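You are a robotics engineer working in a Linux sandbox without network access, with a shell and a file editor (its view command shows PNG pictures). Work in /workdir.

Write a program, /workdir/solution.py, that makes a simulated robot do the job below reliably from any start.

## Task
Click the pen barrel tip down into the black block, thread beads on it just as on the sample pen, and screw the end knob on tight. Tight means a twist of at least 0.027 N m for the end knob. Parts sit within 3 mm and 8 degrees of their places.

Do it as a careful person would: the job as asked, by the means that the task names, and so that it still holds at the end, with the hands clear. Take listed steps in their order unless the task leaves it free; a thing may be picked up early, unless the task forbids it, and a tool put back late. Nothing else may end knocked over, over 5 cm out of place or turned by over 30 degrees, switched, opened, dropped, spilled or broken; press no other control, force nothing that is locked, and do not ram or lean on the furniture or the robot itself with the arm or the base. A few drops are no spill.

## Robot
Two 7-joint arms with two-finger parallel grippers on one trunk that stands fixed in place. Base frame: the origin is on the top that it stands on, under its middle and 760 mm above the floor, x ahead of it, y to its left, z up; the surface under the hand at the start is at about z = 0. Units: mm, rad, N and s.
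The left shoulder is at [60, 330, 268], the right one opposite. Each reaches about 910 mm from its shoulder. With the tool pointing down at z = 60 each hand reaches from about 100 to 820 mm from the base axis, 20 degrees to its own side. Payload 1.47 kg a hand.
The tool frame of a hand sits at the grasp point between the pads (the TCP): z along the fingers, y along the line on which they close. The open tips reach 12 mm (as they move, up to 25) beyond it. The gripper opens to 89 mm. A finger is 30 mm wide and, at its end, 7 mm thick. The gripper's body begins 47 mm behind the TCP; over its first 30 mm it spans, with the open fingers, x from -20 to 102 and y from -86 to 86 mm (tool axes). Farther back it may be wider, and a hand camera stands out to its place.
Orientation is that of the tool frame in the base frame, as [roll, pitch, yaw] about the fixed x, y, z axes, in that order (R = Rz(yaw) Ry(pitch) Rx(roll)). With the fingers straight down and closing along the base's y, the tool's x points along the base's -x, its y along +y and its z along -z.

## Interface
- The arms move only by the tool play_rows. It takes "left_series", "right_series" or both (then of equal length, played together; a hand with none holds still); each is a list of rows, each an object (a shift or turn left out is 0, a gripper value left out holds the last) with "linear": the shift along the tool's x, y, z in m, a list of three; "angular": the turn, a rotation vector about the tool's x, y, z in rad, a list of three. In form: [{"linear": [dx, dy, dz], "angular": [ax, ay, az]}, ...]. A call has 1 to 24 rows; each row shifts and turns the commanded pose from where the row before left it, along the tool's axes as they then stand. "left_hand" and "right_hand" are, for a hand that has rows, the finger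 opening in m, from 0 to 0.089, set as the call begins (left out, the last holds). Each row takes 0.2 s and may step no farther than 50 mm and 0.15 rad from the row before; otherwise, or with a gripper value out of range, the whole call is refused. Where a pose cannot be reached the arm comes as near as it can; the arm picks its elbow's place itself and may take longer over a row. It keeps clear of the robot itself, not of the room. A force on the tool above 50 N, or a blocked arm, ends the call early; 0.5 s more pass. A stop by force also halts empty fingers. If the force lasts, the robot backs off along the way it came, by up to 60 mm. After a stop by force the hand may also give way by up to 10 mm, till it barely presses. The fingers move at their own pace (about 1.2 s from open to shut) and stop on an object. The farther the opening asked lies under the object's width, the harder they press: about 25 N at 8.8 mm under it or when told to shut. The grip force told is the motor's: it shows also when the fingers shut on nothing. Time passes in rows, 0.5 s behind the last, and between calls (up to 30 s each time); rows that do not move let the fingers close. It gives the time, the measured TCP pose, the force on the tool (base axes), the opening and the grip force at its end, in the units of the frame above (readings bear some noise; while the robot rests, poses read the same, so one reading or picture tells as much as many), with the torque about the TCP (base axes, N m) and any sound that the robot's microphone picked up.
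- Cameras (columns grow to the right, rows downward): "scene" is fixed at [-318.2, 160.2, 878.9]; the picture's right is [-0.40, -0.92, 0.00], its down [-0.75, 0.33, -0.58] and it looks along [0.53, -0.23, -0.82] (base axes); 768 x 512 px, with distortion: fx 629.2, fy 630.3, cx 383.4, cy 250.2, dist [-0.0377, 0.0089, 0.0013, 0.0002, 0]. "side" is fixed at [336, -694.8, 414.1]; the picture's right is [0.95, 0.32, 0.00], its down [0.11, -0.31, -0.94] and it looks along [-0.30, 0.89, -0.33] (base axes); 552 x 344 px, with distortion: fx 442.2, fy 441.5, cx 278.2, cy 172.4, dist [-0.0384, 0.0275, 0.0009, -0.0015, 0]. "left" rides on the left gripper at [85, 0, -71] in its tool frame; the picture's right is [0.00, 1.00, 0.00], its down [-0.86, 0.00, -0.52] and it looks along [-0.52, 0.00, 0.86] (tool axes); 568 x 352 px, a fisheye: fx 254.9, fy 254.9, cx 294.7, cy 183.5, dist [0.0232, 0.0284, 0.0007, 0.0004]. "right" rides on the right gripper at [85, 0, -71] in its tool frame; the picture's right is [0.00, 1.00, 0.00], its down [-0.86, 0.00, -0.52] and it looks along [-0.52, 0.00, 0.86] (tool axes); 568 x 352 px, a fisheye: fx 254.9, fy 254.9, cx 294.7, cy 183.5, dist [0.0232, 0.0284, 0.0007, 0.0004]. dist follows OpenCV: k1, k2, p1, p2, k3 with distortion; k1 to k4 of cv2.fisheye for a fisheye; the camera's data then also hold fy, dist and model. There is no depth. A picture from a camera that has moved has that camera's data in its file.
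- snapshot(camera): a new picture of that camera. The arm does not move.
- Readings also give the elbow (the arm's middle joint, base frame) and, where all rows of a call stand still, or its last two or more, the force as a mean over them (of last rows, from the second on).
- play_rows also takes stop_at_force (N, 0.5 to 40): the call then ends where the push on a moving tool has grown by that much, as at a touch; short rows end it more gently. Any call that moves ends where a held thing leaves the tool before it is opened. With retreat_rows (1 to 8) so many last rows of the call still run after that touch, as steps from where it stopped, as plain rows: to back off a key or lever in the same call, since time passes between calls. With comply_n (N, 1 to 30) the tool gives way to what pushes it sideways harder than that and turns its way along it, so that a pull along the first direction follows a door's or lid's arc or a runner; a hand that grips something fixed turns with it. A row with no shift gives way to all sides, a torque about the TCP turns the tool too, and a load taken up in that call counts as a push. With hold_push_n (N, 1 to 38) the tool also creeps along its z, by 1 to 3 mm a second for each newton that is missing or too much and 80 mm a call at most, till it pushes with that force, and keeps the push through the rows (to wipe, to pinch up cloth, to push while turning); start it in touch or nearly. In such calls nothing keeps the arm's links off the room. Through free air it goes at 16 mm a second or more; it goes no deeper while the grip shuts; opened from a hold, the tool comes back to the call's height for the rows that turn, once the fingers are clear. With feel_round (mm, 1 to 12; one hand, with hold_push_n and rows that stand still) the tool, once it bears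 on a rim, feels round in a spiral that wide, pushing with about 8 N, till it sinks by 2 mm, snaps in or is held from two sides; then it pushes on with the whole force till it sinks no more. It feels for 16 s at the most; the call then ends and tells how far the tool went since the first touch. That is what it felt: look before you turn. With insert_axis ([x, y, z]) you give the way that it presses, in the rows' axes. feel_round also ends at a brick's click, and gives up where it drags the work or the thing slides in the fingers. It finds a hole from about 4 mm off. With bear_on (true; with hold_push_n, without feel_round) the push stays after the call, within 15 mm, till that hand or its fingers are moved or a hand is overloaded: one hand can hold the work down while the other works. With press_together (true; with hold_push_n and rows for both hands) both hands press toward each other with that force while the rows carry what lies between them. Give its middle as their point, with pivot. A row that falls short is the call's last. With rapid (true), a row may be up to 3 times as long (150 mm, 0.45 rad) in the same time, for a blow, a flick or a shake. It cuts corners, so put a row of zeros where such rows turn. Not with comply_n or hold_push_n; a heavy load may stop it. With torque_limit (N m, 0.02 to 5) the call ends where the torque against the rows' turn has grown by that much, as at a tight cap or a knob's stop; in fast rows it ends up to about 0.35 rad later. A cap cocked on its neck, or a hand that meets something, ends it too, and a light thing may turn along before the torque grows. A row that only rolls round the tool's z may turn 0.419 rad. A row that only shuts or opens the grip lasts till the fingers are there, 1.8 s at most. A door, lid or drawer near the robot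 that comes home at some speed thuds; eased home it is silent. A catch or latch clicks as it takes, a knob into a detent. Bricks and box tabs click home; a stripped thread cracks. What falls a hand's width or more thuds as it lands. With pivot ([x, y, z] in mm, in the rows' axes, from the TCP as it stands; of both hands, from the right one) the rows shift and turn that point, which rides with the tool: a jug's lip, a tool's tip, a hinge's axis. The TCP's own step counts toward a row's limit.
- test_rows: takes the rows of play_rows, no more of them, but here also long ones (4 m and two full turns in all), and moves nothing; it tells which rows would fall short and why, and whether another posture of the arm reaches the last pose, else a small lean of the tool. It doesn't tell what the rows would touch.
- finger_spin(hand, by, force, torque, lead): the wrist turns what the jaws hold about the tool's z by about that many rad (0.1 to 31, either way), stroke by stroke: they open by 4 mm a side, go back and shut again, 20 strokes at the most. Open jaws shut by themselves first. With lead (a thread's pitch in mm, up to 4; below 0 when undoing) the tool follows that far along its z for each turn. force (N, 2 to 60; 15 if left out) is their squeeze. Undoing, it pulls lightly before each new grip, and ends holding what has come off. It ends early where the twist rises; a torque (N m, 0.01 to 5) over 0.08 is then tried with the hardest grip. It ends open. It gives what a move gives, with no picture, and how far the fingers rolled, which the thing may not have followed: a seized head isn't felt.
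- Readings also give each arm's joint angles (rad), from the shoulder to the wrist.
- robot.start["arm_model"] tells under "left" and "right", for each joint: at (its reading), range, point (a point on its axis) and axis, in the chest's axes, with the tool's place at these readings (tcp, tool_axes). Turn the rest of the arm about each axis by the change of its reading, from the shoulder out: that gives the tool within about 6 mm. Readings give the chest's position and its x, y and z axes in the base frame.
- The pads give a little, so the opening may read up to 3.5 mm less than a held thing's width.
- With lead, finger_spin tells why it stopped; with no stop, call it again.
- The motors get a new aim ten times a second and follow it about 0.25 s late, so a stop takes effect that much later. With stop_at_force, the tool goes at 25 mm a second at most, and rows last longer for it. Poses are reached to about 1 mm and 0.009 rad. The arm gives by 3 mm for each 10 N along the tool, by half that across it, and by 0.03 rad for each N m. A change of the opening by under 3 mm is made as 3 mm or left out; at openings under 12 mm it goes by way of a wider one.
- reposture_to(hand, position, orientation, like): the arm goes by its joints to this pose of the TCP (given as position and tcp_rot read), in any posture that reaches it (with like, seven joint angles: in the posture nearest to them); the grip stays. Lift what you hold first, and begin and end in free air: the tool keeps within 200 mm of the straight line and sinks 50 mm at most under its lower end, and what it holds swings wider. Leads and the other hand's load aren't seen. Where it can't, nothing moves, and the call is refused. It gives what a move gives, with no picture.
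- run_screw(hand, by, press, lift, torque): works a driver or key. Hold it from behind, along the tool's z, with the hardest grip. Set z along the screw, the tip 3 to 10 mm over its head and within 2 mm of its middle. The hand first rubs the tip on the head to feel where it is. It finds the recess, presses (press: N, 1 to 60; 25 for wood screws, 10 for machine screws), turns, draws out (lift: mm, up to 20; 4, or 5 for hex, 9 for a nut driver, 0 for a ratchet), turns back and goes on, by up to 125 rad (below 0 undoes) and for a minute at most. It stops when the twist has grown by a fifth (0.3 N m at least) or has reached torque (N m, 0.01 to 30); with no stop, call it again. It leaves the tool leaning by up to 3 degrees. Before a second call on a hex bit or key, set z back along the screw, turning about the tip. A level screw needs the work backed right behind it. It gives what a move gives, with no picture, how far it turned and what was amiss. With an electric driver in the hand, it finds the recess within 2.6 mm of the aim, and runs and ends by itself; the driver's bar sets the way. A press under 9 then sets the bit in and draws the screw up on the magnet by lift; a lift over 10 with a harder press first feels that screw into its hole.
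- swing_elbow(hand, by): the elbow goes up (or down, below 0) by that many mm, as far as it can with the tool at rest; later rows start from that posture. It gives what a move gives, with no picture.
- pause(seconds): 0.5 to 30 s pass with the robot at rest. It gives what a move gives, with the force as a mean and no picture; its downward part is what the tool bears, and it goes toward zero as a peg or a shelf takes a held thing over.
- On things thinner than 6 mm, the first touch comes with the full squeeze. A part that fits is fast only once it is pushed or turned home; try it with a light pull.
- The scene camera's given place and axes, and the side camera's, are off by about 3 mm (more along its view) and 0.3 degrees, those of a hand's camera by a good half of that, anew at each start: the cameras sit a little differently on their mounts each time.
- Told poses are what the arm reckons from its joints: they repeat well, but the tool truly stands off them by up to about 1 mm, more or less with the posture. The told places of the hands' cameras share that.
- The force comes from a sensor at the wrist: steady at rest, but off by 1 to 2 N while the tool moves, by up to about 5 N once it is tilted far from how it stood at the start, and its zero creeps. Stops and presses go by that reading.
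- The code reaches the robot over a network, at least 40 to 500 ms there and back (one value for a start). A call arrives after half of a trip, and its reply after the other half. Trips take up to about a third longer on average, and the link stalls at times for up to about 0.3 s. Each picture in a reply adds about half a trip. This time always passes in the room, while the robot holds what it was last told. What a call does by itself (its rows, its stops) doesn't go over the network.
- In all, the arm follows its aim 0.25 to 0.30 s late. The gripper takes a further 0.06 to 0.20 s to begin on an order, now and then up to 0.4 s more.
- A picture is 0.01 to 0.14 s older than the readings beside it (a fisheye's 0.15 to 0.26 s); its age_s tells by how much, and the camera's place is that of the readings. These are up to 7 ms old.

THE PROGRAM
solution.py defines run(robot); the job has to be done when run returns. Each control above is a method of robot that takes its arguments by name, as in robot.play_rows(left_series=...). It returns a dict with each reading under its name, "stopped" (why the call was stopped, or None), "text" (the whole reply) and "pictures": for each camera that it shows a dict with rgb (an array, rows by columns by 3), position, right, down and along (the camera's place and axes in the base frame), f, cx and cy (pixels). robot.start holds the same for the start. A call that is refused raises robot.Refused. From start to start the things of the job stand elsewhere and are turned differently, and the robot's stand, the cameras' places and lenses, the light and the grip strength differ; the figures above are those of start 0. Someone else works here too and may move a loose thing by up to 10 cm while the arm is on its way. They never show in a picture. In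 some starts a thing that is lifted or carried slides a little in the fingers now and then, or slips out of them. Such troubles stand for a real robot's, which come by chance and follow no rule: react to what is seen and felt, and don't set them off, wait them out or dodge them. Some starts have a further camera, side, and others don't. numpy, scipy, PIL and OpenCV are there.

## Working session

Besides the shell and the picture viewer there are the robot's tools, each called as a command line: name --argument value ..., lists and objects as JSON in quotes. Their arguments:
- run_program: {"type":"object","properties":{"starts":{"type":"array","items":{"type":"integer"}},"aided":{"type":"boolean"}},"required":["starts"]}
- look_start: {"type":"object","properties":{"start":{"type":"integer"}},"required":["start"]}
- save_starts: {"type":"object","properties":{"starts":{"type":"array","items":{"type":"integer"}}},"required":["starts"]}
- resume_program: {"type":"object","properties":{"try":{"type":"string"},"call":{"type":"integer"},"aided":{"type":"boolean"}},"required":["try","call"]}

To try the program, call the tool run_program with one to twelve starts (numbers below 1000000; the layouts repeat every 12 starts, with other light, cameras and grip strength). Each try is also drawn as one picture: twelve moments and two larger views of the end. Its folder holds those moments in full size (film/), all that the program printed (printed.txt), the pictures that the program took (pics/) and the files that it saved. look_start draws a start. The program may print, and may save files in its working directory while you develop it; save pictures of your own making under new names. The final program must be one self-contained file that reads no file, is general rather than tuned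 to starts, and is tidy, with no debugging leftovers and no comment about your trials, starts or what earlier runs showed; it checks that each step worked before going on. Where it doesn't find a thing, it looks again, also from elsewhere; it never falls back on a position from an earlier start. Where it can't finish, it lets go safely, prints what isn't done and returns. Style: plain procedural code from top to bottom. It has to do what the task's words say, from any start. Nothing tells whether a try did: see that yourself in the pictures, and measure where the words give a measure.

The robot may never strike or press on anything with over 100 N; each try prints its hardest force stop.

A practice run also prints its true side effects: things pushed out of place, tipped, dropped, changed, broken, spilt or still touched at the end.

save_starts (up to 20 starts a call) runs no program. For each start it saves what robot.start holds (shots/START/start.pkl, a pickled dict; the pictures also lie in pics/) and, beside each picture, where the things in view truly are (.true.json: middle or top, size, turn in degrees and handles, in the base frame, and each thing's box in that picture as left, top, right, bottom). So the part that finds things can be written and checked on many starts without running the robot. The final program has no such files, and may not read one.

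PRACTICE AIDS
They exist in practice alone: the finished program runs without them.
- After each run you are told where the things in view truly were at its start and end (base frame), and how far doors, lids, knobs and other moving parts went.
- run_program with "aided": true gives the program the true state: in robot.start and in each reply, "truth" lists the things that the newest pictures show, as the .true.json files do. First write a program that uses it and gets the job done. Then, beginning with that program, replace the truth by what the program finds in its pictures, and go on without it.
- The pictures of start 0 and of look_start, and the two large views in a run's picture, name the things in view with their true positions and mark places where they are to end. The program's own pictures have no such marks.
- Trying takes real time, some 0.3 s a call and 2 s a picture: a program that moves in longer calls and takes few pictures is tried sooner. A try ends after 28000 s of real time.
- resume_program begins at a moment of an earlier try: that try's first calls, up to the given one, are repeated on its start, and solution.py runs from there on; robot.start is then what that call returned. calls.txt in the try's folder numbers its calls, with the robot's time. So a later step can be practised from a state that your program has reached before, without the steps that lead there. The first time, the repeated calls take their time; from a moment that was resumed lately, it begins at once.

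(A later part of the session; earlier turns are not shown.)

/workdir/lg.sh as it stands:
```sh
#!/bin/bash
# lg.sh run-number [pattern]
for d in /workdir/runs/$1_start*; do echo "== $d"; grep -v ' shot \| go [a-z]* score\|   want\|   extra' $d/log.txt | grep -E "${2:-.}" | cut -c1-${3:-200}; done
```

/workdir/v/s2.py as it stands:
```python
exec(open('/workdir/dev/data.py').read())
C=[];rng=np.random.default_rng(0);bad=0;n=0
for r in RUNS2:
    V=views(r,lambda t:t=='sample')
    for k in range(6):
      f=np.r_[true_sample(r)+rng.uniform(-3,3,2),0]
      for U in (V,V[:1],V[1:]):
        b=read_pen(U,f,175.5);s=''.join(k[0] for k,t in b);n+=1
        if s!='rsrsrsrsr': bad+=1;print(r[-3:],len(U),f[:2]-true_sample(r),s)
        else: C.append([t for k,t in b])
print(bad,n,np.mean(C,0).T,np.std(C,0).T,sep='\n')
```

```bash
cd /workdir && cat dev/hook.py dev/lib.py dev/data.py dev/s1.py dev/s2.py cam.py; ls runs | tail -30; ls shots | head -30
```

```text
import pickle, sys, traceback
np.set_printoptions(precision=2,suppress=True,linewidth=200)
SHOTS=[];TRUTH=[];TIPS=[]
KINDS={'round bead':'round','spacer bead':'spacer','end knob':'knob'}
def log(*a): print('%6.1f'%NOW.get('time_s',0),*['%.2f'%x if isinstance(x,(float,np.floating)) else x for x in a]);sys.stdout.flush()
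def true_near(at,names=None):
    c=[t for t in TRUTH if names is None and t['name'] in KINDS or names and t['name'] in names]
    if not c: return ''
    t=min(c,key=lambda t:np.linalg.norm(t['centre']-at));return 'TRUE %s %s off %s tilt %s'%(t['name'][:5],t['centre'],(at-t['centre']).round(1),t['tilt'])
def log_parts(wanted):
    M=match(wanted,WORK['parts'])
    for w,p in zip(wanted,M):
        if p is None: log('  want',w[0],'NONE')
        else: log('  want',w[0],p['fits'][w[0]][0],'misfit',misfit(w,p),'ratings',np.array([f[1] for f in p['fits'].values()]),p['tint'].round(),true_near(p['fits'][w[0]][0]))
    for p in WORK['parts']:
        if not any(p is m for m in M): log('  extra',p["foot"],p["rating"],p['tint'].round(),'least misfit',min(misfit(w,p) for w in wanted))
def look(robot,hand):
    robot.pause(seconds=0.5)
    r=note(robot.snapshot(camera=hand));p=r['pictures'][hand]
    T=r.get('truth') or []
    if isinstance(T,dict): T=T.get('things',T)
    TRUTH[:]=T
    d={k:(np.asarray(v).tolist() if k!='rgb' else cv2.imencode('.png',np.asarray(v)[:,:,::-1])[1].tobytes()) for k,v in p.items()}
    f=sys._getframe(1);tag=f.f_code.co_name
    if tag=='view_from':
        f=f.f_back
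        while f.f_code.co_name.startswith('<'): f=f.f_back
        tag=f.f_code.co_name
    SHOTS.append(dict(tag=tag,camera=hand,pic=d,truth=list(T),now={k:v for k,v in NOW.items() if k.startswith(('left_','right_','time'))}))
    log('shot',len(SHOTS)-1,tag)
    v=view_of(hand,p);SHOTS[-1]['mount']=MOUNT[hand][0];SHOTS[-1]['work']={k:WORK[k] for k in ('tip','mat','block') if k in WORK}
    return v
real_run=globals().get('run')
def run(robot):
    out=sys.stdout;sys.stdout=open('log.txt','w')
    try: (globals().get('trial') or real_run)(robot)
    except Exception: print('CRASH',traceback.format_exc())
    finally: pickle.dump(SHOTS,open('shots.pkl','wb'));sys.stdout.flush()
import glob,sys,json,pickle,time
sys.path[:0]=['/workdir','/workdir/dev']
for _f in sorted(glob.glob('/workdir/src/*.py')): exec(compile(open(_f).read(),_f,'exec'))
np.set_printoptions(precision=2,suppress=True,linewidth=170)
def truth(s):
    return json.load(open(f'/workdir/shots/{s%12}/pics/000_scene.true.json'))['things']
def room_from(s):
    T=truth(s); g=lambda n:[t for t in T if t['name']==n]
    b=g('steel pen block')[0]; sp=[152,90] if s%12 in (2,3,5) else [202,140]
    ROOM.clear()
    ROOM['block']=(np.array(b['centre']),np.array([35,35,24]),b['yaw'])
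    ROOM['stand']=(np.array([*sp,24]),np.array([30,32,24]),0)
    ROOM['sample']=(np.array([*sp,95]),np.array([8,8,95]),0)
    return b,g('pen barrel')[0],g('round bead')+g('spacer bead'),g('end knob')[0]
def why(hand,q,opening,other=None):
    pts,rad=arm_balls(hand,q,opening,LOAD.get(hand)); link=np.concatenate([LINK_BALLS[:,0],np.full(len(rad)-len(LINK_BALLS),7)])
    out={}
    def put(n,d): i=np.argmin(d); out[n]=(round(float(d[i])),int(link[i]),int(i-len(LINK_BALLS)) if link[i]==7 else int(i))
    put('trunk',np.where(link>=3,trunk_distance(pts)-rad,999))
    put('table',np.where(np.arange(len(rad))<len(LINK_BALLS)+len(HAND_BALLS),pts[:,2]-rad,999))
    for n,b in ROOM.items(): put(n,box_distance(pts,*b)-rad)
    fp,fr=arm_balls(OTHER[hand],*(other or (joints(OTHER[hand]),gap(OTHER[hand]))))
    put('other',np.where(link>=3,(np.linalg.norm(pts[:,None]-fp,axis=-1)-fr).min(1)-rad,999))
    put('own',np.where(link>=6,(np.linalg.norm(pts[:,None]-pts[link<=2],axis=-1)-rad[link<=2]).min(1)-rad,999))
    return {k:v for k,v in out.items() if v[0]<30}
exec(open('/workdir/dev/lib.py').read())
import cam,os
from cam import shots,RUNS,RUNS2,tool,fgap,grid,crop,things,gam
def mounts(run,L):
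    M={}
    s=int(run.split('start')[1])
    for h in('left','right'):
        S=[x for x in L if x['camera']==h and fgap(x)>88]
        if S: M[h]=find_mount(S[0]['pic'],*tool(S[0]))[0]
        elif s<20:
            d=pickle.load(open(f'/workdir/shots/{s}/start.pkl','rb'))
            M[h]=find_mount(d['pictures'][h],np.array(d[h+'_position']),Rotation.from_euler('xyz',d[h+'_tcp_rot']).as_matrix())[0]
    return M
def views(run,pick=lambda t:True):
    L=shots(run);M=mounts(run,L) if 'mount' not in L[0] else {};out=[]
    for s in L:
        if s['camera']!='scene' and pick(s['tag']):
            v=make_view(s['pic'],*tool(s),s.get('mount') or M.get(s['camera']) or M['right'],fgap(s));v.update(work=s.get('work'),now=s['now'],tag=s['tag'],truth=s['truth'],rgb=s['pic']['rgb'],tool=tool(s),gap=fgap(s),run=run,hand=s['camera'],pic=s['pic']);out.append(v)
    return out
def flat(v,o,a,b,ha,hb,ppm,g=0.8):
    x=np.arange(-ha,ha,1/ppm)+0.5/ppm;y=np.arange(-hb,hb,1/ppm)+0.5/ppm
    m=project(v,np.array(o,float)+x[None,:,None]*np.array(a)+y[:,None,None]*np.array(b)).astype(np.float32)
    return gam(cv2.remap(v['rgb'],m,None,cv2.INTER_CUBIC)[:,:,::-1].copy(),g)
def zoom(v,P,h=24,k=4,marks=(),label=None,g=0.8,hv=None):
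    c=project(v,np.array(P,float));hv=hv or h
    Mx=np.array([[k,0,-k*(c[0]-h)],[0,k,-k*(c[1]-hv)]])
    im=gam(cv2.warpAffine(v['rgb'],Mx,(int(2*h*k),int(2*hv*k)),flags=cv2.INTER_CUBIC)[:,:,::-1].copy(),g)
    for i,m in enumerate(marks):
        for u in project(v,np.array(m,float)).reshape(-1,2):
            q=Mx@[*u,1];cv2.circle(im,(int(round(q[0])),int(round(q[1]))),0 if k<4 else 1,[(0,255,0),(0,0,255),(255,0,0)][i%3],-1)
    if label is not None: cv2.putText(im,str(label),(2,12),0,0.42,(255,255,255),1)
    return im
def tget(v,*n): return [t for t in v['truth'] if t['name'] in n]
def true_sample(run): return np.array([152,90.] if int(run.split('start')[1])%12 in(2,3,5) else [202,140.])
def table(rows,nkey,names=''):
    G={}
    for r in rows: G.setdefault(tuple(r[:nkey]),[]).append(r[nkey:])
    print(names)
    for k,v in sorted(G.items()):
        v=np.array(v,float);print(*k,len(v),' | '.join('%.2f±%.2f'%(m,s) for m,s in zip(v.mean(0),v.std(0))))
def trial(robot):
    note(robot.start)
    for hand in OTHER: view_of(hand,robot.start['pictures'][hand])
    views=find_layout(robot)
    log('barrel',find_barrel(views))
    read_sample(robot)
def trial(robot):
    note(robot.start);park(robot,'left');set_fingers(robot,'right',14)
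    ROOM['sample']=(np.array([180,115,95]),np.array([40,40,95]),0)
    rng=np.random.default_rng(1);H='right'
    for tip in ([90,-77,181],[164,2,181]):
        WORK['tip']=np.array(tip,float)
        go_over_rod(robot,np.array([2,0,25.]))
        home,A=pose(H)
        for mode in ('one','steps','slow'):
            E=[]
            for k in range(5):
                move(robot,H,home+20*UP,A);settle(robot,H,home,A)
                goal=pose(H)[0]+[*rng.normal(0,1,2),-18]
                e=[]
                if mode=='one':
                    move(robot,H,goal+2.5*UP);e+=[pose(H)[0]-goal]
                    touch_down(robot,H,2.5,2.5);e+=[pose(H)[0]-goal]
                elif mode=='steps':
                    for h in (8,5,2.5): move(robot,H,goal+h*UP,A);e+=[pose(H)[0]-goal]
                    move(robot,H,goal,A,step=1.2,stop_at_force=2.5);e+=[pose(H)[0]-goal]
                else:
                    move(robot,H,goal+8*UP,A);e+=[pose(H)[0]-goal]
                    move(robot,H,goal+3*UP,A,step=1.2,stop_at_force=2.5);e+=[pose(H)[0]-goal]
                    move(robot,H,goal,A,step=1.2,stop_at_force=2.5);e+=[pose(H)[0]-goal]
                note(robot.pause(seconds=0.5));e+=[pose(H)[0]-goal]
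                E.append(e)
            E=np.array(E);log(tip,mode,'rms xy',np.sqrt((E[...,:2]**2).sum(-1).mean(0)),'mean end',E[:,-1].mean(0),'sd',E[:,-1].std(0))
        shift(robot,H,80*UP)
import numpy as np, cv2, json, pickle
def project(c, P):
    P=np.asarray(P,float); d=P-np.asarray(c['position'])
    x=d@np.asarray(c['right']); y=d@np.asarray(c['down']); z=d@np.asarray(c['along'])
    k=c['dist']
    if c['model']=='fisheye':
        r=np.hypot(x,y); th=np.arctan2(r,z); t2=th*th
        s=th*(1+t2*(k[0]+t2*(k[1]+t2*(k[2]+t2*k[3]))))/np.maximum(r,1e-9)
        u=x*s; v=y*s
    else:
        a=x/z;b=y/z;r2=a*a+b*b; f=1+r2*(k[0]+r2*(k[1]+r2*k[4]))
        u=a*f+2*k[2]*a*b+k[3]*(r2+2*a*a); v=b*f+k[2]*(r2+2*b*b)+2*k[3]*a*b
    return np.stack([u*c['f']+c['cx'],v*c['fy']+c['cy']],-1)
def load(png):
    c=json.load(open(png[:-4]+'.json')); c['rgb']=cv2.imread(png)[:,:,::-1].copy(); return c
def rays(c, uv):
    uv=np.asarray(uv,float); a=(uv[...,0]-c['cx'])/c['f']; b=(uv[...,1]-c['cy'])/c['fy']; k=c['dist']
    if c['model']=='fisheye':
        rd=np.hypot(a,b); th=rd.copy()
        for _ in range(12):
            t2=th*th; th=th-(th*(1+t2*(k[0]+t2*(k[1]+t2*(k[2]+t2*k[3]))))-rd)/(1+t2*(3*k[0]+t2*(5*k[1]+t2*(7*k[2]+t2*9*k[3]))))
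        s=np.sin(th)/np.maximum(rd,1e-9); x=a*s;y=b*s;z=np.cos(th)
    else:
        x=a.copy();y=b.copy()
        for _ in range(8):
            r2=x*x+y*y; f=1+r2*(k[0]+r2*(k[1]+r2*k[4]))
            x,y=(a-2*k[2]*x*y-k[3]*(r2+2*x*x))/f,(b-k[2]*(r2+2*y*y)-2*k[3]*x*y)/f
        z=np.ones_like(x)
    d=x[...,None]*np.asarray(c['right'])+y[...,None]*np.asarray(c['down'])+z[...,None]*np.asarray(c['along'])
    return d/np.linalg.norm(d,axis=-1,keepdims=True)
def onplane(c,uv,z):
    d=rays(c,uv); o=np.asarray(c['position']); return o+d*((z-o[2])/d[...,2])[...,None]
def tri(obs):
    A=np.zeros((3,3));b=np.zeros(3)
    for c,uv in obs:
        d=rays(c,np.array(uv,float)); M=np.eye(3)-np.outer(d,d); A+=M;b+=M@np.asarray(c['position'])
    return np.linalg.solve(A,b)
def start(s): return pickle.load(open(f'shots/{s}/start.pkl','rb'))
def ortho(c,o,u,v,hu,hv,ppm,grid=0):
    a=np.arange(-hu,hu,1/ppm);b=np.arange(-hv,hv,1/ppm)
    P=np.array(o,float)+a[None,:,None]*np.array(u)+b[:,None,None]*np.array(v)
    m=project(c,P).astype(np.float32)
    im=cv2.remap(c['rgb'],m[...,0],m[...,1],cv2.INTER_CUBIC)[:,:,::-1].copy()
    if grid:
        for x in np.arange(-(hu//grid)*grid,hu,grid):
            for y in np.arange(-(hv//grid)*grid,hv,grid):
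                cv2.circle(im,(int((x+hu)*ppm),int((y+hv)*ppm)),2 if x==0 or y==0 else 1,(0,0,255) if x==0 or y==0 else (0,255,0),-1)
    return im
def gam(im,g=0.6): return (255*(im/255.)**g).astype(np.uint8)
def shots(run):
    L=pickle.load(open(f'/workdir/runs/{run}/shots.pkl','rb'))
    for s in L:
        p=s['pic']; p['rgb']=cv2.imdecode(np.frombuffer(p['rgb'],np.uint8),1)[:,:,::-1].copy()
        for k in ('position','right','down','along'): p[k]=np.array(p[k])
    return L
def crop(p,x0,x1,y0,y1,k=3,g=1,label=None):
    im=cv2.resize(gam(p['rgb'][y0:y1,x0:x1,::-1],g),None,fx=k,fy=k,interpolation=cv2.INTER_CUBIC)
    if label: cv2.putText(im,str(label),(3,14),0,0.5,(255,255,255),1)
    return im
RUNS=['010_start1']+['019_start%d'%s for s in (2,3,4,5,7,8)]
def things(s,n): return [t for t in s['truth'] if t['name'] in n]
from scipy.spatial.transform import Rotation
RUNS2=['023_start%d'%s for s in range(102,112)]
def tool(s):
    h=s['camera'];n=s['now'];return np.array(n[h+'_position']),Rotation.from_euler('xyz',n[h+'_tcp_rot']).as_matrix()
def fgap(s): return s['now'][s['camera']+'_finger_gap']
def grid(ims,cols,out='v/a.png'):
    h=max(i.shape[0] for i in ims);w=max(i.shape[1] for i in ims)
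    M=np.zeros((h*((len(ims)+cols-1)//cols),w*cols,3),np.uint8)
    for k,i in enumerate(ims): M[k//cols*h:k//cols*h+i.shape[0],k%cols*w:k%cols*w+i.shape[1]]=i if i.ndim==3 else i[...,None]
    cv2.imwrite(out,M)
def calib(run):
    import os
    f='/workdir/v/calib.pkl';C=pickle.load(open(f,'rb')) if os.path.exists(f) else {}
    return C.get(run)
022_start4
023_start102
023_start103
023_start104
023_start105
023_start106
023_start107
023_start108
023_start109
023_start110
023_start111
024_start120
024_start121
024_start122
024_start123
024_start124
024_start125
024_start126
024_start127
024_start128
024_start129
024_start130
024_start131
025_start120
025_start122
026_start132
026_start134
027_start132
027_start134
028_start134
0
1
10
11
12
13
14
15
16
17
18
19
2
3
4
5
6
7
8
9
```

```bash
cd /workdir && ./lg.sh 027 . 190 | sed -n 1,260p | cut -c1-190 | awk '/==/{p++} p==2' | head -130; ls runs/027_start134 runs/027_start134/film
```

```text
== /workdir/runs/027_start134
  25.8 layout [152.  90.   0.] 3.52 [ 94.75 -76.75  48.  ] -3.12 4.08 [ 23.5 152.    6.   85. ] 4.12
  42.0 sample r77,-31,10 s78,21,72 r79,47,68 s80,4,20 r68,7,22 s80,5,17 r79,48,21 s78,20,72 r73,43,-24 k82,3,10
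  68.7 mat [ 23.5 151.    6.   85. ] 4.27
  68.7 barrel [  54.44 -195.26   19.5    19.68] 4.07
  68.7 barrel choices [(15, 'left', 15), (15, 'left', 25), (11, 'left', 35), (15, 'left', 5), (-75, 'right', 15), (-20, 'right', 25), (-3, 'right', 35), (-137, 'right', 5)]
  89.0 barrel near [  55.19 -194.51   19.5    19.43] 4.99 TRUE pen b [79.0, -187.0, 20.0] off [-0.2  0.8 -0.5] tilt 90
 101.4 barrel held True 12.90
 108.8 block [ 89.   -77.25  48.  ] -0.62 7.90 TRUE steel [90.0, -77.0, 24.0] off [-1.  -0.2 24. ] tilt 0
 121.7 hole [-0.62  0.25] 5.65 gap 12.20 az 149.38 -0.62
 146.1 feed True 37.24 [ 1.1  1.1 11.7]
 178.5 rod True 181.50
 180.1 fetch round [ 21.39 130.11   6.  ] attempt 0
 184.7 near round [0.14 0.   0.  ] [3.12 2.97 1.84] [ 76. -15.   8.] misfit 0.85 TRUE round [22.0, 130.0, 12.0] off [-0.5  0.1 -0.5] tilt 0
 194.9 grip 15.00 [ 2.09  0.   20.3 ] floor 0.30
 202.8 aim round [ 3.29 -0.18 20.3 ] 3.25 TRUE round [90.0, -78.0, 204.0] off [0.4 0.8 1.1] tilt 0 tip [1.55 0.5  0.  ] 2.80
 210.9 thread round depth 30.30 of 30 15.00
 213.6 on? round 1.78 [ 82. -30.   6.] [ 77. -32.  10.] TRUE round [90.0, -78.0, 103.0] off [-0.5  0.8  0.5] tilt 0
 216.7 fetch spacer [-13.89 217.51   6.  ] attempt 0
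 224.7 near spacer [-0.21  1.13  0.  ] [1.63 2.12 1.57] [77. 18. 72.] misfit 0.18 TRUE space [-13.0, 218.0, 9.0] off [-1.1  0.6 -0.2] tilt 0
 235.2 grip 12.90 [ 2.87 -0.   23.05] floor 0.40
 243.9 aim spacer [ 2.02 -0.06 23.05] 3.66 TRUE space [89.0, -76.0, 201.0] off [-0.  -0.8  0.9] tilt 0 tip [-0.55 -1.1   0.  ] 2.83
 252.1 thread spacer depth 30.20 of 30 12.90
 255.0 on? spacer 2.92 [91. -1. 29.] [78. 22. 72.] TRUE space [91.0, -77.0, 112.0] off [-0.5  0.1 -0.2] tilt 0
 258.1 fetch round [ 67.96 168.22   6.  ] attempt 0
 262.9 near round [0.62 0.41 0.  ] [2.83 2.29 1.78] [81. 43. 62.] misfit 0.41 TRUE round [69.0, 168.0, 12.0] off [-0.4  0.6 -0.5] tilt 0
 273.4 grip 15.60 [ 2.55 -0.   20.7 ] floor 0.10
 281.6 aim round [ 2.79 -0.   20.7 ] 2.76 TRUE round [91.0, -78.0, 205.0] off [-0.8  0.3 -0.6] tilt 0 tip [0.45 0.95 0.  ] 2.92
 289.7 thread round depth 30.00 of 30 15.60
 292.4 on? round 1.83 [83. 37. 54.] [79. 47. 69.] TRUE round [90.0, -78.0, 120.0] off [0.  1.4 0. ] tilt 0
 295.7 fetch spacer [-25.17  92.44   6.  ] attempt 0
 295.7 go right NO WAY [-13, -13, -14, -15, -16]
 295.7 go right NO WAY [-5, -6, -6, -6, -7]
 295.7 go right NO WAY [-6, -8, -11, -11, -12]
 295.7 bring out right (12, 11) [-25.17  92.44   6.  ] [array([ -3.37, 119.22,   6.  ]), array([-25.8 , 138.25,   6.  ]), array([ 32.49, 116.08,   6.  ])]
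 306.5 near spacer [ 0.07 -0.83  0.  ] [1.09 1.29 0.67] [77.  3. 14.] misfit 0.64 TRUE space [-24.0, 92.0, 9.0] off [-1.1 -0.4 -0.2] tilt 0
 316.8 grip 11.90 [ 9.98 -0.   24.18] floor 0.33
 358.2 mat [ 23.5 151.5   6.   85. ] 4.24
 358.2 fetch spacer [ 64.83 127.05   6.  ] attempt 1
 363.6 near spacer [-0.28 -0.56  0.  ] [2.76 3.09 1.71] [93.  1.  4.] misfit 1.07 TRUE space [65.0, 126.0, 9.0] off [-0.4  0.5 -0.2] tilt 0
 374.2 grip 11.90 [ 2.52  0.   23.05] floor 0.30
 382.0 aim spacer [ 3.25  0.   23.05] 3.22 TRUE space [91.0, -77.0, 202.0] off [-0.2 -0.2  0.2] tilt 0 tip [ 0.15 -0.25  0.  ] 2.90
 390.0 thread spacer depth 30.90 of 30 11.90
 392.7 on? spacer 3.01 [92.  2.  6.] [81.  5. 21.] TRUE space [90.0, -77.0, 128.0] off [-0.3  0.7  0.2] tilt 0
 395.8 fetch round [ 29.08 214.5    6.  ] attempt 0
 395.8 go right NO WAY [9, 9, 9, 9, 9]
 395.8 go right NO WAY [16, 16, 16, 16, 16]
 395.8 go right NO WAY [11, 11, 11, 11, 11]
 395.8 bring out right (12, 11) [ 29.08 214.5    6.  ] [array([  4.04, 204.4 ,   6.  ]), array([ 50.37, 183.28,   6.  ]), array([ 75.76, 198.12,   6.  ])]
 408.9 near round [0.48 0.48 0.  ] [2.2  1.86 1.67] [65.  4. 17.] misfit 0.36 TRUE round [30.0, 214.0, 12.0] off [-0.4  1.  -0.5] tilt 0
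 419.5 grip 15.60 [10.16 -0.   21.32] floor 0.03
 455.8 mat [ 23.5 151.    6.   85. ] 4.28
 455.8 fetch round [  4.32 203.53   6.  ] attempt 1
 465.4 near round [ 0.   -0.28  0.  ] [2.24 1.53 1.85] [69.  4. 12.] misfit 0.56 TRUE round [5.0, 203.0, 12.0] off [-0.7  0.3 -0.5] tilt 0
 475.9 grip 16.00 [ 3.59 -0.   20.  ] floor 0.40
 486.2 aim round [ 3.94 -0.12 20.  ] 3.40 TRUE round [90.0, -78.0, 204.0] off [0.4 0.7 0.3] tilt 0 tip [-0.1  0.3  0. ] 2.89
 494.2 thread round depth 30.10 of 30 16.00
 497.0 on? round 2.47 [76.  3. 14.] [68.  8. 23.] TRUE round [90.0, -77.0, 136.0] off [0.2 0.6 0.5] tilt 0
 500.0 fetch spacer [-25.67 137.88   6.  ] attempt 0
 508.8 near spacer [-1.18  0.21  0.  ] [0.94 0.96 0.64] [84.  3. 15.] misfit 1.13 TRUE space [-25.0, 138.0, 9.0] off [-1.9  0.1 -0.2] tilt 0
 519.2 grip 11.90 [ 2.54 -0.   23.35] floor 0.30
 532.9 aim spacer [ 1.14  0.   23.35] 3.40 TRUE space [89.0, -78.0, 202.0] off [-0.8  0.7  0.8] tilt 0 tip [-0.7   0.35  0.  ] 2.77
 538.0 thread spacer depth 1.50 of 30 11.90
 543.2 aim spacer [ 1.08 -0.06 23.35] 3.48 TRUE space [89.0, -77.0, 201.0] off [-0.1  0.6  0.2] tilt 0 tip [0.7  0.05 0.  ] 3.16
 548.5 thread spacer depth 2.80 of 30 11.90
 553.4 aim spacer [ 1.08 -0.06 23.35] 3.52 TRUE space [91.0, -77.0, 202.0] off [-1.   0.9  0.8] tilt 0 tip [0.  0.1 0. ] 2.91
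 558.6 thread spacer depth 0.00 of 30 11.90
 563.5 aim spacer [ 1.08 -0.06 23.35] 3.36 TRUE space [91.0, -77.0, 201.0] off [-1.1  0.6  0.3] tilt 0 tip [ 0.35 -0.1   0.  ] 2.69
 568.7 thread spacer depth 2.40 of 30 11.90
 573.7 aim spacer [ 1.14  0.   23.35] 3.46 TRUE space [91.0, -77.0, 202.0] off [-0.1  0.4 -0.3] tilt 0 tip [0.  0.1 0. ] 2.75
 578.9 thread spacer depth 1.20 of 30 11.90
 583.8 aim spacer [ 1.08  0.   23.35] 3.41 TRUE space [91.0, -76.0, 202.0] off [-0.6 -0.   0.2] tilt 0 tip [0.  0.5 0. ] 2.68
 592.0 thread spacer depth 30.60 of 30 11.90
 595.0 on? spacer 2.77 [94.  1.  4.] [81.  6. 18.] TRUE space [90.0, -77.0, 144.0] off [0.2 1.  0.8] tilt 0
 598.0 fetch round [-17.1  175.72   6.  ] attempt 0
 602.9 near round [-0.42  0.83  0.  ] [2.44 1.98 1.44] [77. 44. 16.] misfit 0.35 TRUE round [-17.0, 176.0, 12.0] off [-0.5  0.5 -0.5] tilt 0
 613.1 grip 15.60 [ 2.4 -0.  20.3] floor 0.30
 620.8 aim round [ 2.93 -0.3  20.3 ] 2.72 TRUE round [92.0, -76.0, 204.0] off [-0.4  0.3  1.1] tilt 1 tip [-0.05 -0.7   0.  ] 2.64
 629.1 thread round depth 30.70 of 30 15.60
 632.0 on? round 2.47 [84. 27. 12.] [80. 48. 21.] TRUE round [91.0, -77.0, 153.0] off [0.2 0.9 0. ] tilt 0
 635.1 fetch spacer [18.4  88.45  6.  ] attempt 0
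 635.1 go right NO WAY [9, 8, 4, 4, 4]
 635.1 go right NO WAY [14, 14, 13, 13, 13]
 635.1 go right NO WAY [5, 4, 1, 0, 0]
 635.1 bring out right (12, 11) [18.4  88.45  6.  ] [array([ 20.54, 117.13,   6.  ]), array([ 56.4 , 113.99,   6.  ]), array([ -1.89, 136.16,   6.  ])]
 643.8 near spacer [ 0.55 -0.21  0.  ] [1.4  1.79 1.1 ] [75. 14. 69.] misfit 0.39 TRUE space [19.0, 88.0, 9.0] off [-0.1  0.2 -0.2] tilt 0
 654.1 grip 11.90 [10.4   0.   24.09] floor 0.33
 692.4 mat [ 23.5 151.    6.   85. ] 4.23
 692.4 fetch spacer [ 19.92 116.88   6.  ] attempt 1
 698.8 near spacer [-0.14  0.21  0.  ] [2.97 3.78 1.99] [85.  9. 69.] misfit 0.71 TRUE space [20.0, 117.0, 9.0] off [-0.2  0.1 -0.2] tilt 0
 709.5 grip 12.90 [ 1.94  0.   23.45] floor 0.30
 717.2 aim spacer [ 1.94 -0.06 23.45] 3.56 TRUE space [92.0, -77.0, 202.0] off [-0.9  0.6 -0.1] tilt 0 tip [-0.4  0.1  0. ] 2.67
 724.8 thread spacer depth 22.30 of 21.50 12.90
 727.5 on? spacer 2.54 [92.  3. 18.] [78. 20. 73.] TRUE space [90.0, -77.0, 161.0] off [0.4 1.  0.2] tilt 0
 730.8 fetch round [60.83 84.66  6.  ] attempt 0
 730.8 go right NO WAY [9, 9, 9, 7, 6]
 730.8 go right NO WAY [13, 13, 13, 13, 13]
 730.8 go right NO WAY [8, 8, 8, 8, 8]
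 730.8 bring out right (12, 11) [60.83 84.66  6.  ] [array([ 68.35, 112.95,   6.  ]), array([ 32.49, 116.08,   6.  ]), array([ 71.32, 146.82,   6.  ])]
 740.0 near round [-0.14  0.34  0.  ] [2.48 2.13 1.71] [ 71.  39. -27.] misfit 0.28 TRUE round [61.0, 84.0, 12.0] off [-0.3  1.  -0.5] tilt 0
 750.1 grip 16.00 [10.26  0.   21.41] floor 0.23
 788.9 mat [ 24.  151.5   6.   85. ] 4.25
 788.9 fetch round [ 33.22 116.28   6.  ] attempt 1
 795.1 near round [-0.28  0.14  0.  ] [2.89 2.4  1.75] [ 71.  34. -22.] misfit 0.47 TRUE round [33.0, 116.0, 12.0] off [-0.1  0.4 -0.5] tilt 0
 805.4 grip 15.30 [ 3.15 -0.   20.5 ] floor 0.10
 813.3 aim round [ 2.56 -0.18 20.5 ] 3.17 TRUE round [90.0, -76.0, 205.0] off [-1.  -0.3 -1.1] tilt 0 tip [-0.1  -0.15  0.  ] 2.68
 818.9 thread round depth 3.20 of 16.00 15.30
 823.9 aim round [ 2.62 -0.18 20.5 ] 3.24 TRUE round [91.0, -77.0, 206.0] off [-1.2  0.2 -1.6] tilt 1 tip [0.65 0.   0.  ] 2.43
 829.3 thread round depth 2.80 of 16.00 15.30
 834.3 aim round [ 2.62 -0.18 20.5 ] 3.19 TRUE round [92.0, -77.0, 206.0] off [-1.5  0.4 -1. ] tilt 1 tip [0.05 0.45 0.  ] 2.84
 839.6 thread round depth 1.00 of 16.00 15.30
 844.5 aim round [ 2.62 -0.18 20.5 ] 3.11 TRUE round [93.0, -77.0, 206.0] off [-1.4  0.1 -1. ] tilt 0 tip [-0.05 -0.35  0.  ] 2.63
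 851.9 thread round depth 15.20 of 16.00 15.30
 854.9 on? round 3.96 [86.  9. -2.] [ 73.  43. -24.] TRUE round [91.0, -77.0, 169.0] off [-0.5  1.2  0.5] tilt 0
 858.2 fetch knob [ 26.28 171.93   6.  ] attempt 0
 885.0 mat [ 23.5 151.    6.   85. ] 4.17
 885.0 fetch knob [ 25.64 171.77   6.  ] attempt 1
 890.0 near knob [-0.28  0.62  0.  ] [1.   1.27 1.97] [85.  2. 11.] misfit 0.17 TRUE end k [26.0, 172.0, 13.0] off [-0.6  0.4 -0.5] tilt 0
 900.6 grip 12.90 [-1.08  0.   19.4 ] floor 0.30
 908.8 aim knob [-0.05 -0.18 19.4 ] 2.61 TRUE end k [93.0, -76.0, 205.0] off [-0.5 -0.3 -0.2] tilt 0 tip [ 1.9  -3.25  0.  ] 1.70
 908.8 top bead [ -0.22   0.22 -12.  ] 3.87 tips [-0.37 -0.11  0.  ] [0.33 0.42 0.  ]
 914.0 knob down [ 90.2 -76.7 207.3] TRUE end k [90.0, -77.0, 187.0] off [0.1 0.5 0.9] tilt 0
 943.8 spin 6.00 None [-0.05  0.12 -1.6 ] 15.53 [0.06, 0.07, -0.01]
runs/027_start134:
calls.txt
film
film.png
log.txt
pics
printed.txt
shots.pkl
solution.py

runs/027_start134/film:
00_0s.png
01_40s.png
02_86s.png
03_126s.png
04_179s.png
05_252s.png
06_388s.png
07_538s.png
08_664s.png
09_777s.png
10_975s.png
11_1123s.png
```

View /workdir/start0/pics/000_scene.png

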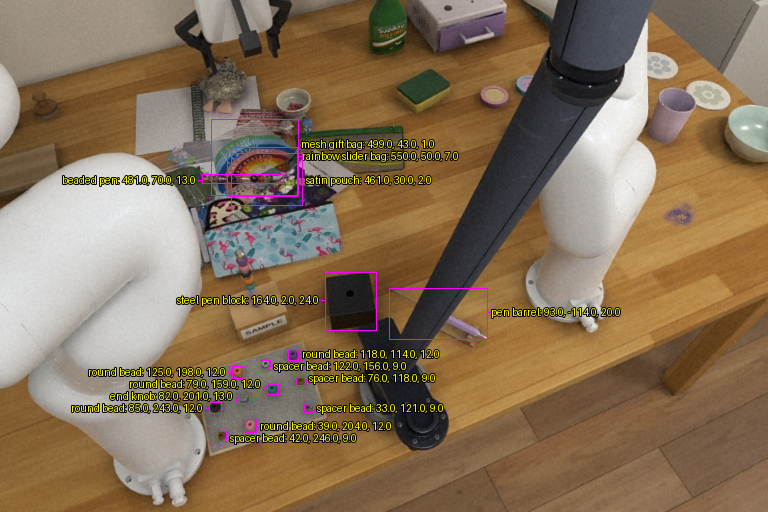

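```bash
cd /workdir && ./lg.sh 027 . 190 | awk '/==/{p++} p==2' | tail -12; echo; grep -n -i 'lost\|left the\|slip\|NO WAY\|grip\|aim' runs/027_start132/log.txt | head -20 | cut -c1-170; echo; tail -25 runs/027_start134/calls.txt | cut -c1-250; grep -l test_rows runs/*/solution.py | head; grep -h -i -m3 'fall short\|would' runs/*/printed.txt runs/*/log.txt 2>/dev/null | cut -c1-300 | head
```

```text
 900.6 grip 12.90 [-1.08  0.   19.4 ] floor 0.30
 908.8 aim knob [-0.05 -0.18 19.4 ] 2.61 TRUE end k [93.0, -76.0, 205.0] off [-0.5 -0.3 -0.2] tilt 0 tip [ 1.9  -3.25  0.  ] 1.70
 908.8 top bead [ -0.22   0.22 -12.  ] 3.87 tips [-0.37 -0.11  0.  ] [0.33 0.42 0.  ]
 914.0 knob down [ 90.2 -76.7 207.3] TRUE end k [90.0, -77.0, 187.0] off [0.1 0.5 0.9] tilt 0
 943.8 spin 6.00 None [-0.05  0.12 -1.6 ] 15.53 [0.06, 0.07, -0.01]
 974.9 spin 6.00 None [ 0.55  0.62 -1.  ] 31.80 [0.11, 0.03, -0.01]
 997.2 spin 6.00 None [-1.25  0.32 -1.6 ] -132.30 [0.07, -0.02, 0.0]
1027.5 spin 6.00 None [ 0.05  0.22 -1.3 ] -116.48 [0.12, 0.04, 0.0]
1057.6 spin 6.00 None [ 0.15 -0.88 -1.1 ] -100.21 [0.07, 0.02, 0.0]
1087.8 spin 6.00 None [ 0.05 -0.08 -0.8 ] -84.28 [0.09, -0.01, -0.01]
1113.0 spin 1.48 the twist at the wrist rose to the torque asked for [-0.75  0.32 -0.6 ] 2.58 [0.1, 0.05, -0.01]
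1114.3 knob end TRUE end k [90.0, -77.0, 183.0] off [0.2 0.5 0.3] tilt 0

54: 182.9 shot 14 grip_part
56: 191.8 grip 15.70 [ 2.11  0.   20.1 ] floor 0.20
58: 198.7 shot 15 aim
59: 198.7 aim round [ 2.35  0.   20.1 ] 2.28 TRUE round [162.0, 1.0, 204.0] off [ 0.6  0.5 -0.7] tilt 1 tip [0.45 2.55 0.  ] 3.60
65: 214.4 shot 17 grip_part
67: 223.4 grip 12.80 [ 2.82 -0.   23.35] floor 0.10
69: 229.8 shot 18 aim
70: 229.8 aim spacer [ 2.58 -0.06 23.35] 3.68 TRUE space [163.0, 4.0, 201.0] off [ 0.2 -0.1 -0.2] tilt 0 tip [ 0.2 -0.2  0. ] 2.95
75: 242.0 go right NO WAY [10, 10, 10, 10, 9]
76: 242.0 go right NO WAY [15, 15, 15, 15, 15]
77: 242.0 go right NO WAY [14, 14, 14, 14, 14]
79: 246.5 go right NO WAY [15, 15, 15, 15, 15]
97: 269.5 go right NO WAY [12, 12, 12, 12, 11]
98: 269.5 go right NO WAY [13, 13, 13, 13, 13]
99: 269.5 go right NO WAY [10, 10, 10, 10, 9]
101: 275.4 go right NO WAY [14, 14, 14, 14, 14]
118: 298.5 go right NO WAY [9, 9, 9, 9, 9]
119: 298.5 go right NO WAY [13, 13, 13, 13, 13]
120: 298.5 go right NO WAY [12, 12, 12, 12, 12]
122: 304.2 go right NO WAY [13, 13, 13, 13, 13]

593 943.8 s finger_spin
594 944.9 s play_rows
595 946.1 s play_rows
596 974.9 s finger_spin
597 976.1 s play_rows
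598 977.2 s play_rows
599 997.2 s finger_spin
600 998.4 s play_rows
601 999.5 s play_rows
602 1027.5 s finger_spin
603 1028.8 s play_rows
604 1029.9 s play_rows
605 1057.6 s finger_spin
606 1058.8 s play_rows
607 1060.0 s play_rows
608 1087.8 s finger_spin
609 1088.9 s play_rows
610 1090.1 s play_rows
611 1113.0 s finger_spin
612 1114.3 s play_rows
613 1115.6 s pause
614 1116.0 s snapshot
615 1118.5 s reposture_to
616 1120.5 s reposture_to
617 1122.4 s reposture_to
runs/002_start0/solution.py
runs/005_start0/solution.py
runs/008_start0/solution.py
runs/011_start0/solution.py
runs/012_start0/solution.py
runs/013_start0/solution.py
runs/014_start0/solution.py
{'stopped': None, 'text': "right hand would fall short: row 9 (row 9: the arm would meet the robot's body; short by 4.0 mm and 0.0 rad; no clear posture reaches the last pose from here; it does with the tool turned by [-0.262, 0.0, 0.0] rad about the base axes)", 'right hand would fall short': "row 
BASE -90 0 right hand would fall short: row 3 (row 3: the arm would meet the robot's body; short by 120.0 mm and 0.0 rad; no clear posture reaches the last pose from here)
BASE -90 -10 right hand would fall short: row 3 (row 3: the arm would meet the robot's body; short by 59.0 mm and 0.0 rad; no clear posture reaches the last pose from here)
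BASE -90 -20 right hand would fall short: row 2, 3 (row 2: the arm would meet the robot's body; short by 58.0 mm and 0.0 rad; no clear posture reaches the last pose from here)
right hand would fall short: row 1, 2, 3, 4, 5, 6, 7 (row 1: the arm would meet the other arm; short by 34.0 mm and 0.0 rad; no clear posture reaches 
right hand would fall short: row 1, 2, 3, 4, 5, 6, 7 (row 1: the arm would meet the other arm; short by 30.0 mm and 0.0 rad; another posture of the ar
right hand would fall short: row 1, 2, 3, 4, 5, 6, 7 (row 1: the arm would meet the other arm; short by 24.0 mm and 0.0 rad; another posture of the ar
right hand would fall short: row 7 (row 7: the arm would meet the robot's body; short by 16.0 mm and 0.0 rad; another posture of the arm reaches the last pose)
```

```bash
cd /workdir && sed -n 122,175p runs/027_start132/log.txt | grep -v 'shot\|want' | cut -c1-170; grep -h -i 'test_rows' runs/01[1-4]_start0/solution.py | head -3; grep -h -i -m2 "reach" runs/00[25]_start0/printed.txt | cut -c1-600; grep -h -o "heard[^,]*" runs/*/printed.txt runs/*/log.txt | sort | uniq -c | sort -rn | head
```

```text
 304.2 go right NO WAY [13, 13, 13, 13, 13]
 309.4 go right score 29 az 120
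 317.5 go right score 22 az 0
 327.4 go right score 28 az -150
 331.7 mat [ 80.   180.     6.    85.62] 4.02
 331.7 fetch round [124.67 198.     6.  ] attempt 3
 331.7 go right NO WAY [10, 10, 10, 10, 9]
 331.7 go right NO WAY [17, 17, 17, 17, 16]
 331.7 go right NO WAY [13, 13, 13, 13, 13]
 331.7 bring out right (0, -9) [124.67 198.     6.  ] [array([103.93, 178.17,   6.  ]), array([ 78.7 , 163.05,   6.  ]), array([ 88.07, 128.23,   6.  ])]
 339.1 go right score 17 az -135
 341.2 near round [ 0.15 -0.44  0.  ] [2.51 1.99 2.07] [80. 44. 66.] misfit 0.10 TRUE round [125.0, 198.0, 12.0] off [-0.2 -0.4 -0.5] tilt 0
 350.0 grip 16.00 [-8.89 -0.   20.6 ] floor 0.30
 367.2 go right score 29 az 100
 374.7 go right score 26 az 10
 384.7 go right score 28 az -140
 389.1 mat [ 79.5  179.5    6.    85.62] 4.09
 389.1 fetch round [ 79.07 162.73   6.  ] attempt 4
 391.7 go right score 29 az -145
 393.7 near round [ 0.   -0.14  0.  ] [2.46 1.89 1.97] [81. 46. 70.] misfit 0.24 TRUE round [79.0, 163.0, 12.0] off [ 0.1 -0.4 -0.5] tilt 0
 402.3 grip 16.00 [ 2.77  0.   20.5 ] floor 0.10
 409.6 go right score 28 az 0
 411.6 aim round [ 2.23 -0.06 20.5 ] 2.59 TRUE round [163.0, 4.0, 205.0] off [-0.2  0.2 -0.1] tilt 0 tip [-0.25 -0.05  0.  ] 3.37
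 418.7 thread round depth 30.20 of 30 16.00
 421.2 on? round 2.21 [82. 43. 61.] [78. 45. 66.] TRUE round [163.0, 3.0, 120.0] off [ 0.1  0.1 -0.7] tilt 0
 423.8 fetch spacer [ 32.38 120.61   6.  ] attempt 0
 425.6 go right score 29 az 45
            t=robot.test_rows(right_series=rows)['text']; res.append((back,'every' in t))
        t=robot.test_rows(**{hand+'_series':rows})['text']
        t=robot.test_rows(**{hand+'_series':rows})['text']
{'stopped': None, 'text': "right hand would fall short: row 9 (row 9: the arm would meet the robot's body; short by 4.0 mm and 0.0 rad; no clear posture reaches the last pose from here; it does with the tool turned by [-0.262, 0.0, 0.0] rad about the base axes)", 'right hand would fall short': "row 9 (row 9: the arm would meet the robot's body; short by 4.0 mm and 0.0 rad; no clear posture reaches the last pose from here; it does with the tool turned by [-0.262, 0.0, 0.0] rad about the base axes)", 'pictures': {}}
{'stopped': None, 'text': 'every row is in reach', 'every row is in reach': '', 'pictures': {}}
BASE -90 0 right hand would fall short: row 3 (row 3: the arm would meet the robot's body; short by 120.0 mm and 0.0 rad; no clear posture reaches the last pose from here)
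BASE -90 -10 right hand would fall short: row 3 (row 3: the arm would meet the robot's body; short by 59.0 mm and 0.0 rad; no clear posture reaches the last pose from here)
     26 heard'
```

View /workdir/runs/027_start134/film.png

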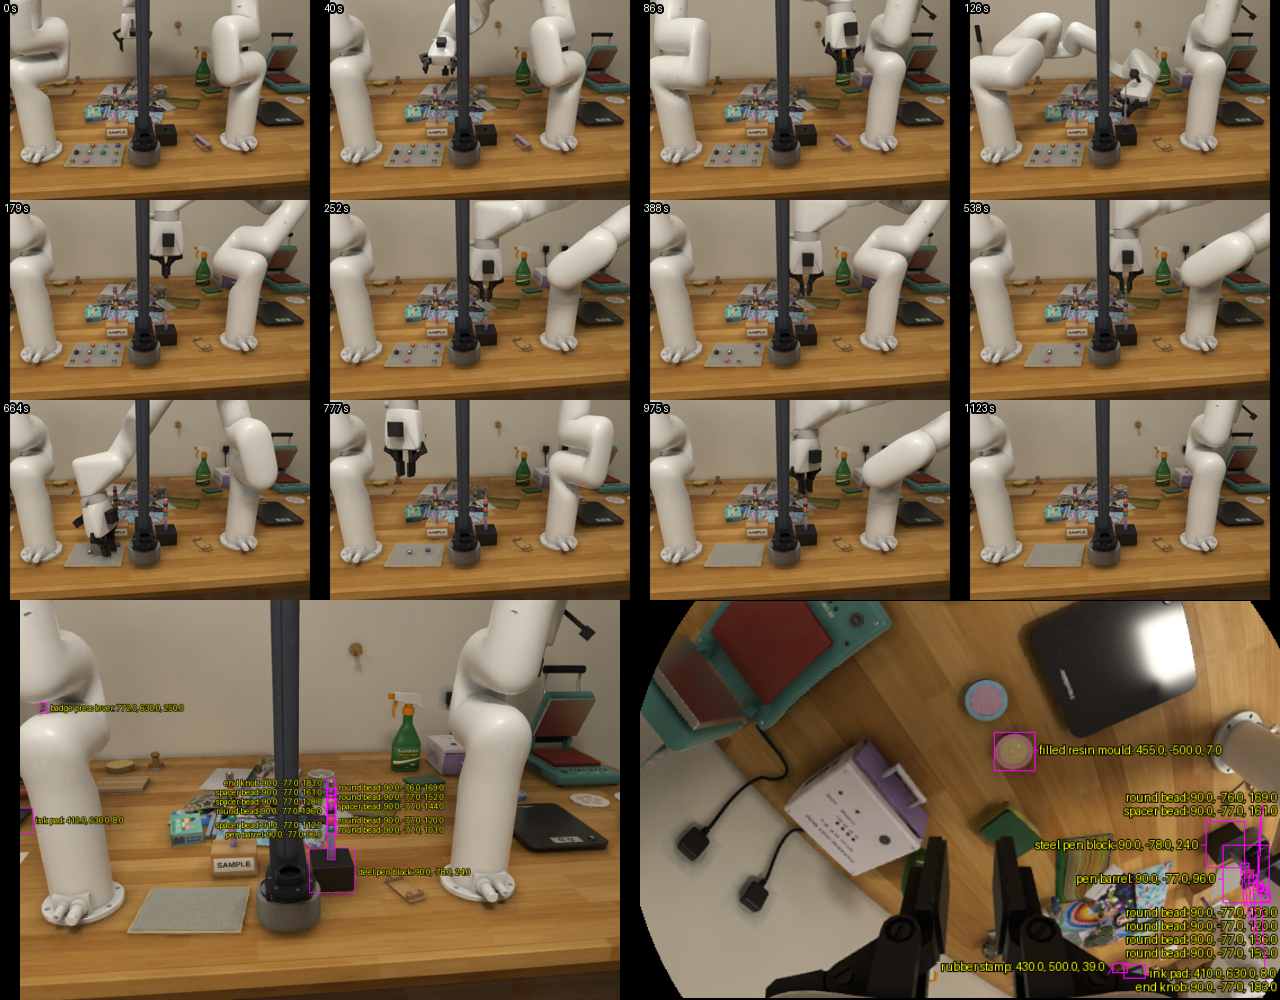

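```bash
cd /workdir && sed -n 175,230p runs/027_start132/log.txt | grep -v 'shot\|want' | cut -c1-170 | head -24; awk '$2>430 && $2<460' runs/027_start132/calls.txt | tr '\n' ';'; echo; grep -h -o "heard'.\{0,80\}" runs/*/printed.txt runs/*/log.txt | sort | uniq -c | sort -rn | head -5; grep -h -i "left the\|leaves\|slipped\|no longer" runs/*/printed.txt runs/*/log.txt | cut -c1-220 | head -5
```

```text
 428.4 near spacer [0.57 0.92 0.  ] [1.11 0.94 0.55] [75.  4. 16.] misfit 1.46 TRUE space [33.0, 121.0, 9.0] off [-0.   0.5 -0.2] tilt 0
 435.4 go right score 29 az 70
 443.5 go right score 28 az -50
 449.8 go right score 27 az 10
 454.1 mat [ 79.5  180.     6.    85.62] 4.13
 454.1 fetch spacer [ 32.1  120.84   6.  ] attempt 1
 457.2 go right score 29 az 20
 459.2 near spacer [ 0.5  -0.14  0.  ] [2.82 3.29 1.71] [93.  0.  2.] misfit 1.02 TRUE space [33.0, 121.0, 9.0] off [-0.4 -0.3 -0.2] tilt 0
 468.1 grip 12.20 [ 2.47 -0.   23.45] floor 0.00
 474.0 go right score 30 az 0
 479.6 go right score 29 az 0
 486.8 go right score 29 az -60
 493.2 go right score 22 az 0
 497.6 mat [ 80.   180.5    6.    85.62] 3.93
 497.6 fetch spacer [121.33 156.72   6.  ] attempt 0
 500.9 go right score 29 az 30
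 503.0 near spacer [ 0.35 -0.57  0.  ] [2.9  3.23 1.81] [91.  0.  2.] misfit 0.95 TRUE space [122.0, 156.0, 9.0] off [-0.3  0.2 -0.2] tilt 0
 512.0 grip 12.80 [ 2.82 -0.   23.55] floor -0.10
 517.1 go right score 29 az 0
 519.0 aim spacer [ 2.32 -0.12 23.55] 3.42 TRUE space [163.0, 4.0, 202.0] off [-0.9  0.1 -0.2] tilt 0 tip [-0.25 -0.6   0.  ] 3.31
 526.1 thread spacer depth 30.10 of 30 12.20
 528.5 on? spacer 3.39 [92.  1.  1.] [81.  6. 17.] TRUE space [163.0, 2.0, 128.0] off [-0.6  0.7 -0.5] tilt 0
 531.0 fetch round [ 84.84 243.5    6.  ] attempt 0
 531.0 go right NO WAY [-29, -29, -30, -30, -30]
304 430.9 s play_rows;305 432.9 s play_rows;306 433.9 s play_rows;307 435.4 s reposture_to;308 437.0 s play_rows;309 438.2 s pause;310 438.5 s snapshot;311 440.3 s play_rows;312 443.5 s reposture_to;313 445.0 s play_rows;314 446.2 s pause;315 446.5 s snapshot;316 447.9 s play_rows;317 449.8 s reposture_to;318 451.2 s play_rows;319 452.4 s pause;320 452.6 s snapshot;321 454.1 s play_rows;322 457.2 s reposture_to;323 459.2 s play_rows;
     26 heard', 'snap')]
  SLIPPED [([10.0, 215.0, 12.0], 0)]
  SLIPPED [([10.0, 215.0, 12.0], 0)]
  SLIPPED [([10.0, 215.0, 12.0], 0)]
  dz 2.1 gap 11.8 0.0 held [ 5.56 -0.01 24.4 ] up stopped in row 6 (right hand): the held thing left the tool; the commanded pose is now the measured one None
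  SLIPPED [([161.0, 97.0, 3.0], 0)]
```

```bash
cd /workdir && for r in 023 024 025 026 027; do for d in runs/${r}_*; do echo "$d $(stat -c '%y' $d/solution.py | cut -c12-19) $(stat -c '%y' $d/calls.txt | cut -c12-19) $(tail -1 $d/calls.txt)"; done; done; nproc; free -m; du -sh runs
```

```text
runs/023_start102 02:06:47 00:00:00 323 593.7 s snapshot
runs/023_start103 02:06:11 00:00:00 371 610.1 s snapshot
runs/023_start104 02:05:30 00:00:00 365 550.4 s snapshot
runs/023_start105 02:05:29 00:00:00 378 617.5 s snapshot
runs/023_start106 02:06:13 00:00:00 366 689.9 s snapshot
runs/023_start107 02:06:48 00:00:00 67 113.7 s reposture_to
runs/023_start108 02:05:32 00:00:00 337 509.8 s snapshot
runs/023_start109 02:06:09 00:00:00 354 505.5 s snapshot
runs/023_start110 02:06:12 00:00:00 360 621.2 s snapshot
runs/023_start111 02:05:31 00:00:00 368 579.9 s snapshot
runs/024_start120 02:49:56 00:00:00 4 5.0 s play_rows
runs/024_start121 02:49:00 00:00:00 4 4.8 s play_rows
runs/024_start122 02:49:02 00:00:00 4 5.3 s play_rows
runs/024_start123 02:49:52 00:00:00 4 5.1 s play_rows
runs/024_start124 02:49:55 00:00:00 4 5.5 s play_rows
runs/024_start125 02:48:11 00:00:00 4 5.3 s play_rows
runs/024_start126 02:49:44 00:00:00 4 5.0 s play_rows
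runs/024_start127 02:49:04 00:00:00 4 5.3 s play_rows
runs/024_start128 02:48:09 00:00:00 4 5.0 s play_rows
runs/024_start129 02:48:10 00:00:00 4 5.7 s play_rows
runs/024_start130 02:48:12 00:00:00 4 5.8 s play_rows
runs/024_start131 02:48:55 00:00:00 4 5.0 s play_rows
runs/025_start120 02:51:36 00:00:00 46 48.8 s play_rows
runs/025_start122 02:51:36 00:00:00 46 59.2 s play_rows
runs/026_start132 03:02:36 00:00:00 145 194.3 s play_rows
runs/026_start134 03:02:36 00:00:00 99 156.7 s play_rows
runs/027_start132 03:08:24 00:00:00 589 895.4 s play_rows
runs/027_start134 03:08:24 00:00:00 617 1122.4 s reposture_to
2
               total        used        free      shared  buff/cache   available
Mem:            3984         305        3749          13         107        3679
Swap:              0           0           0
1.4G	runs
```

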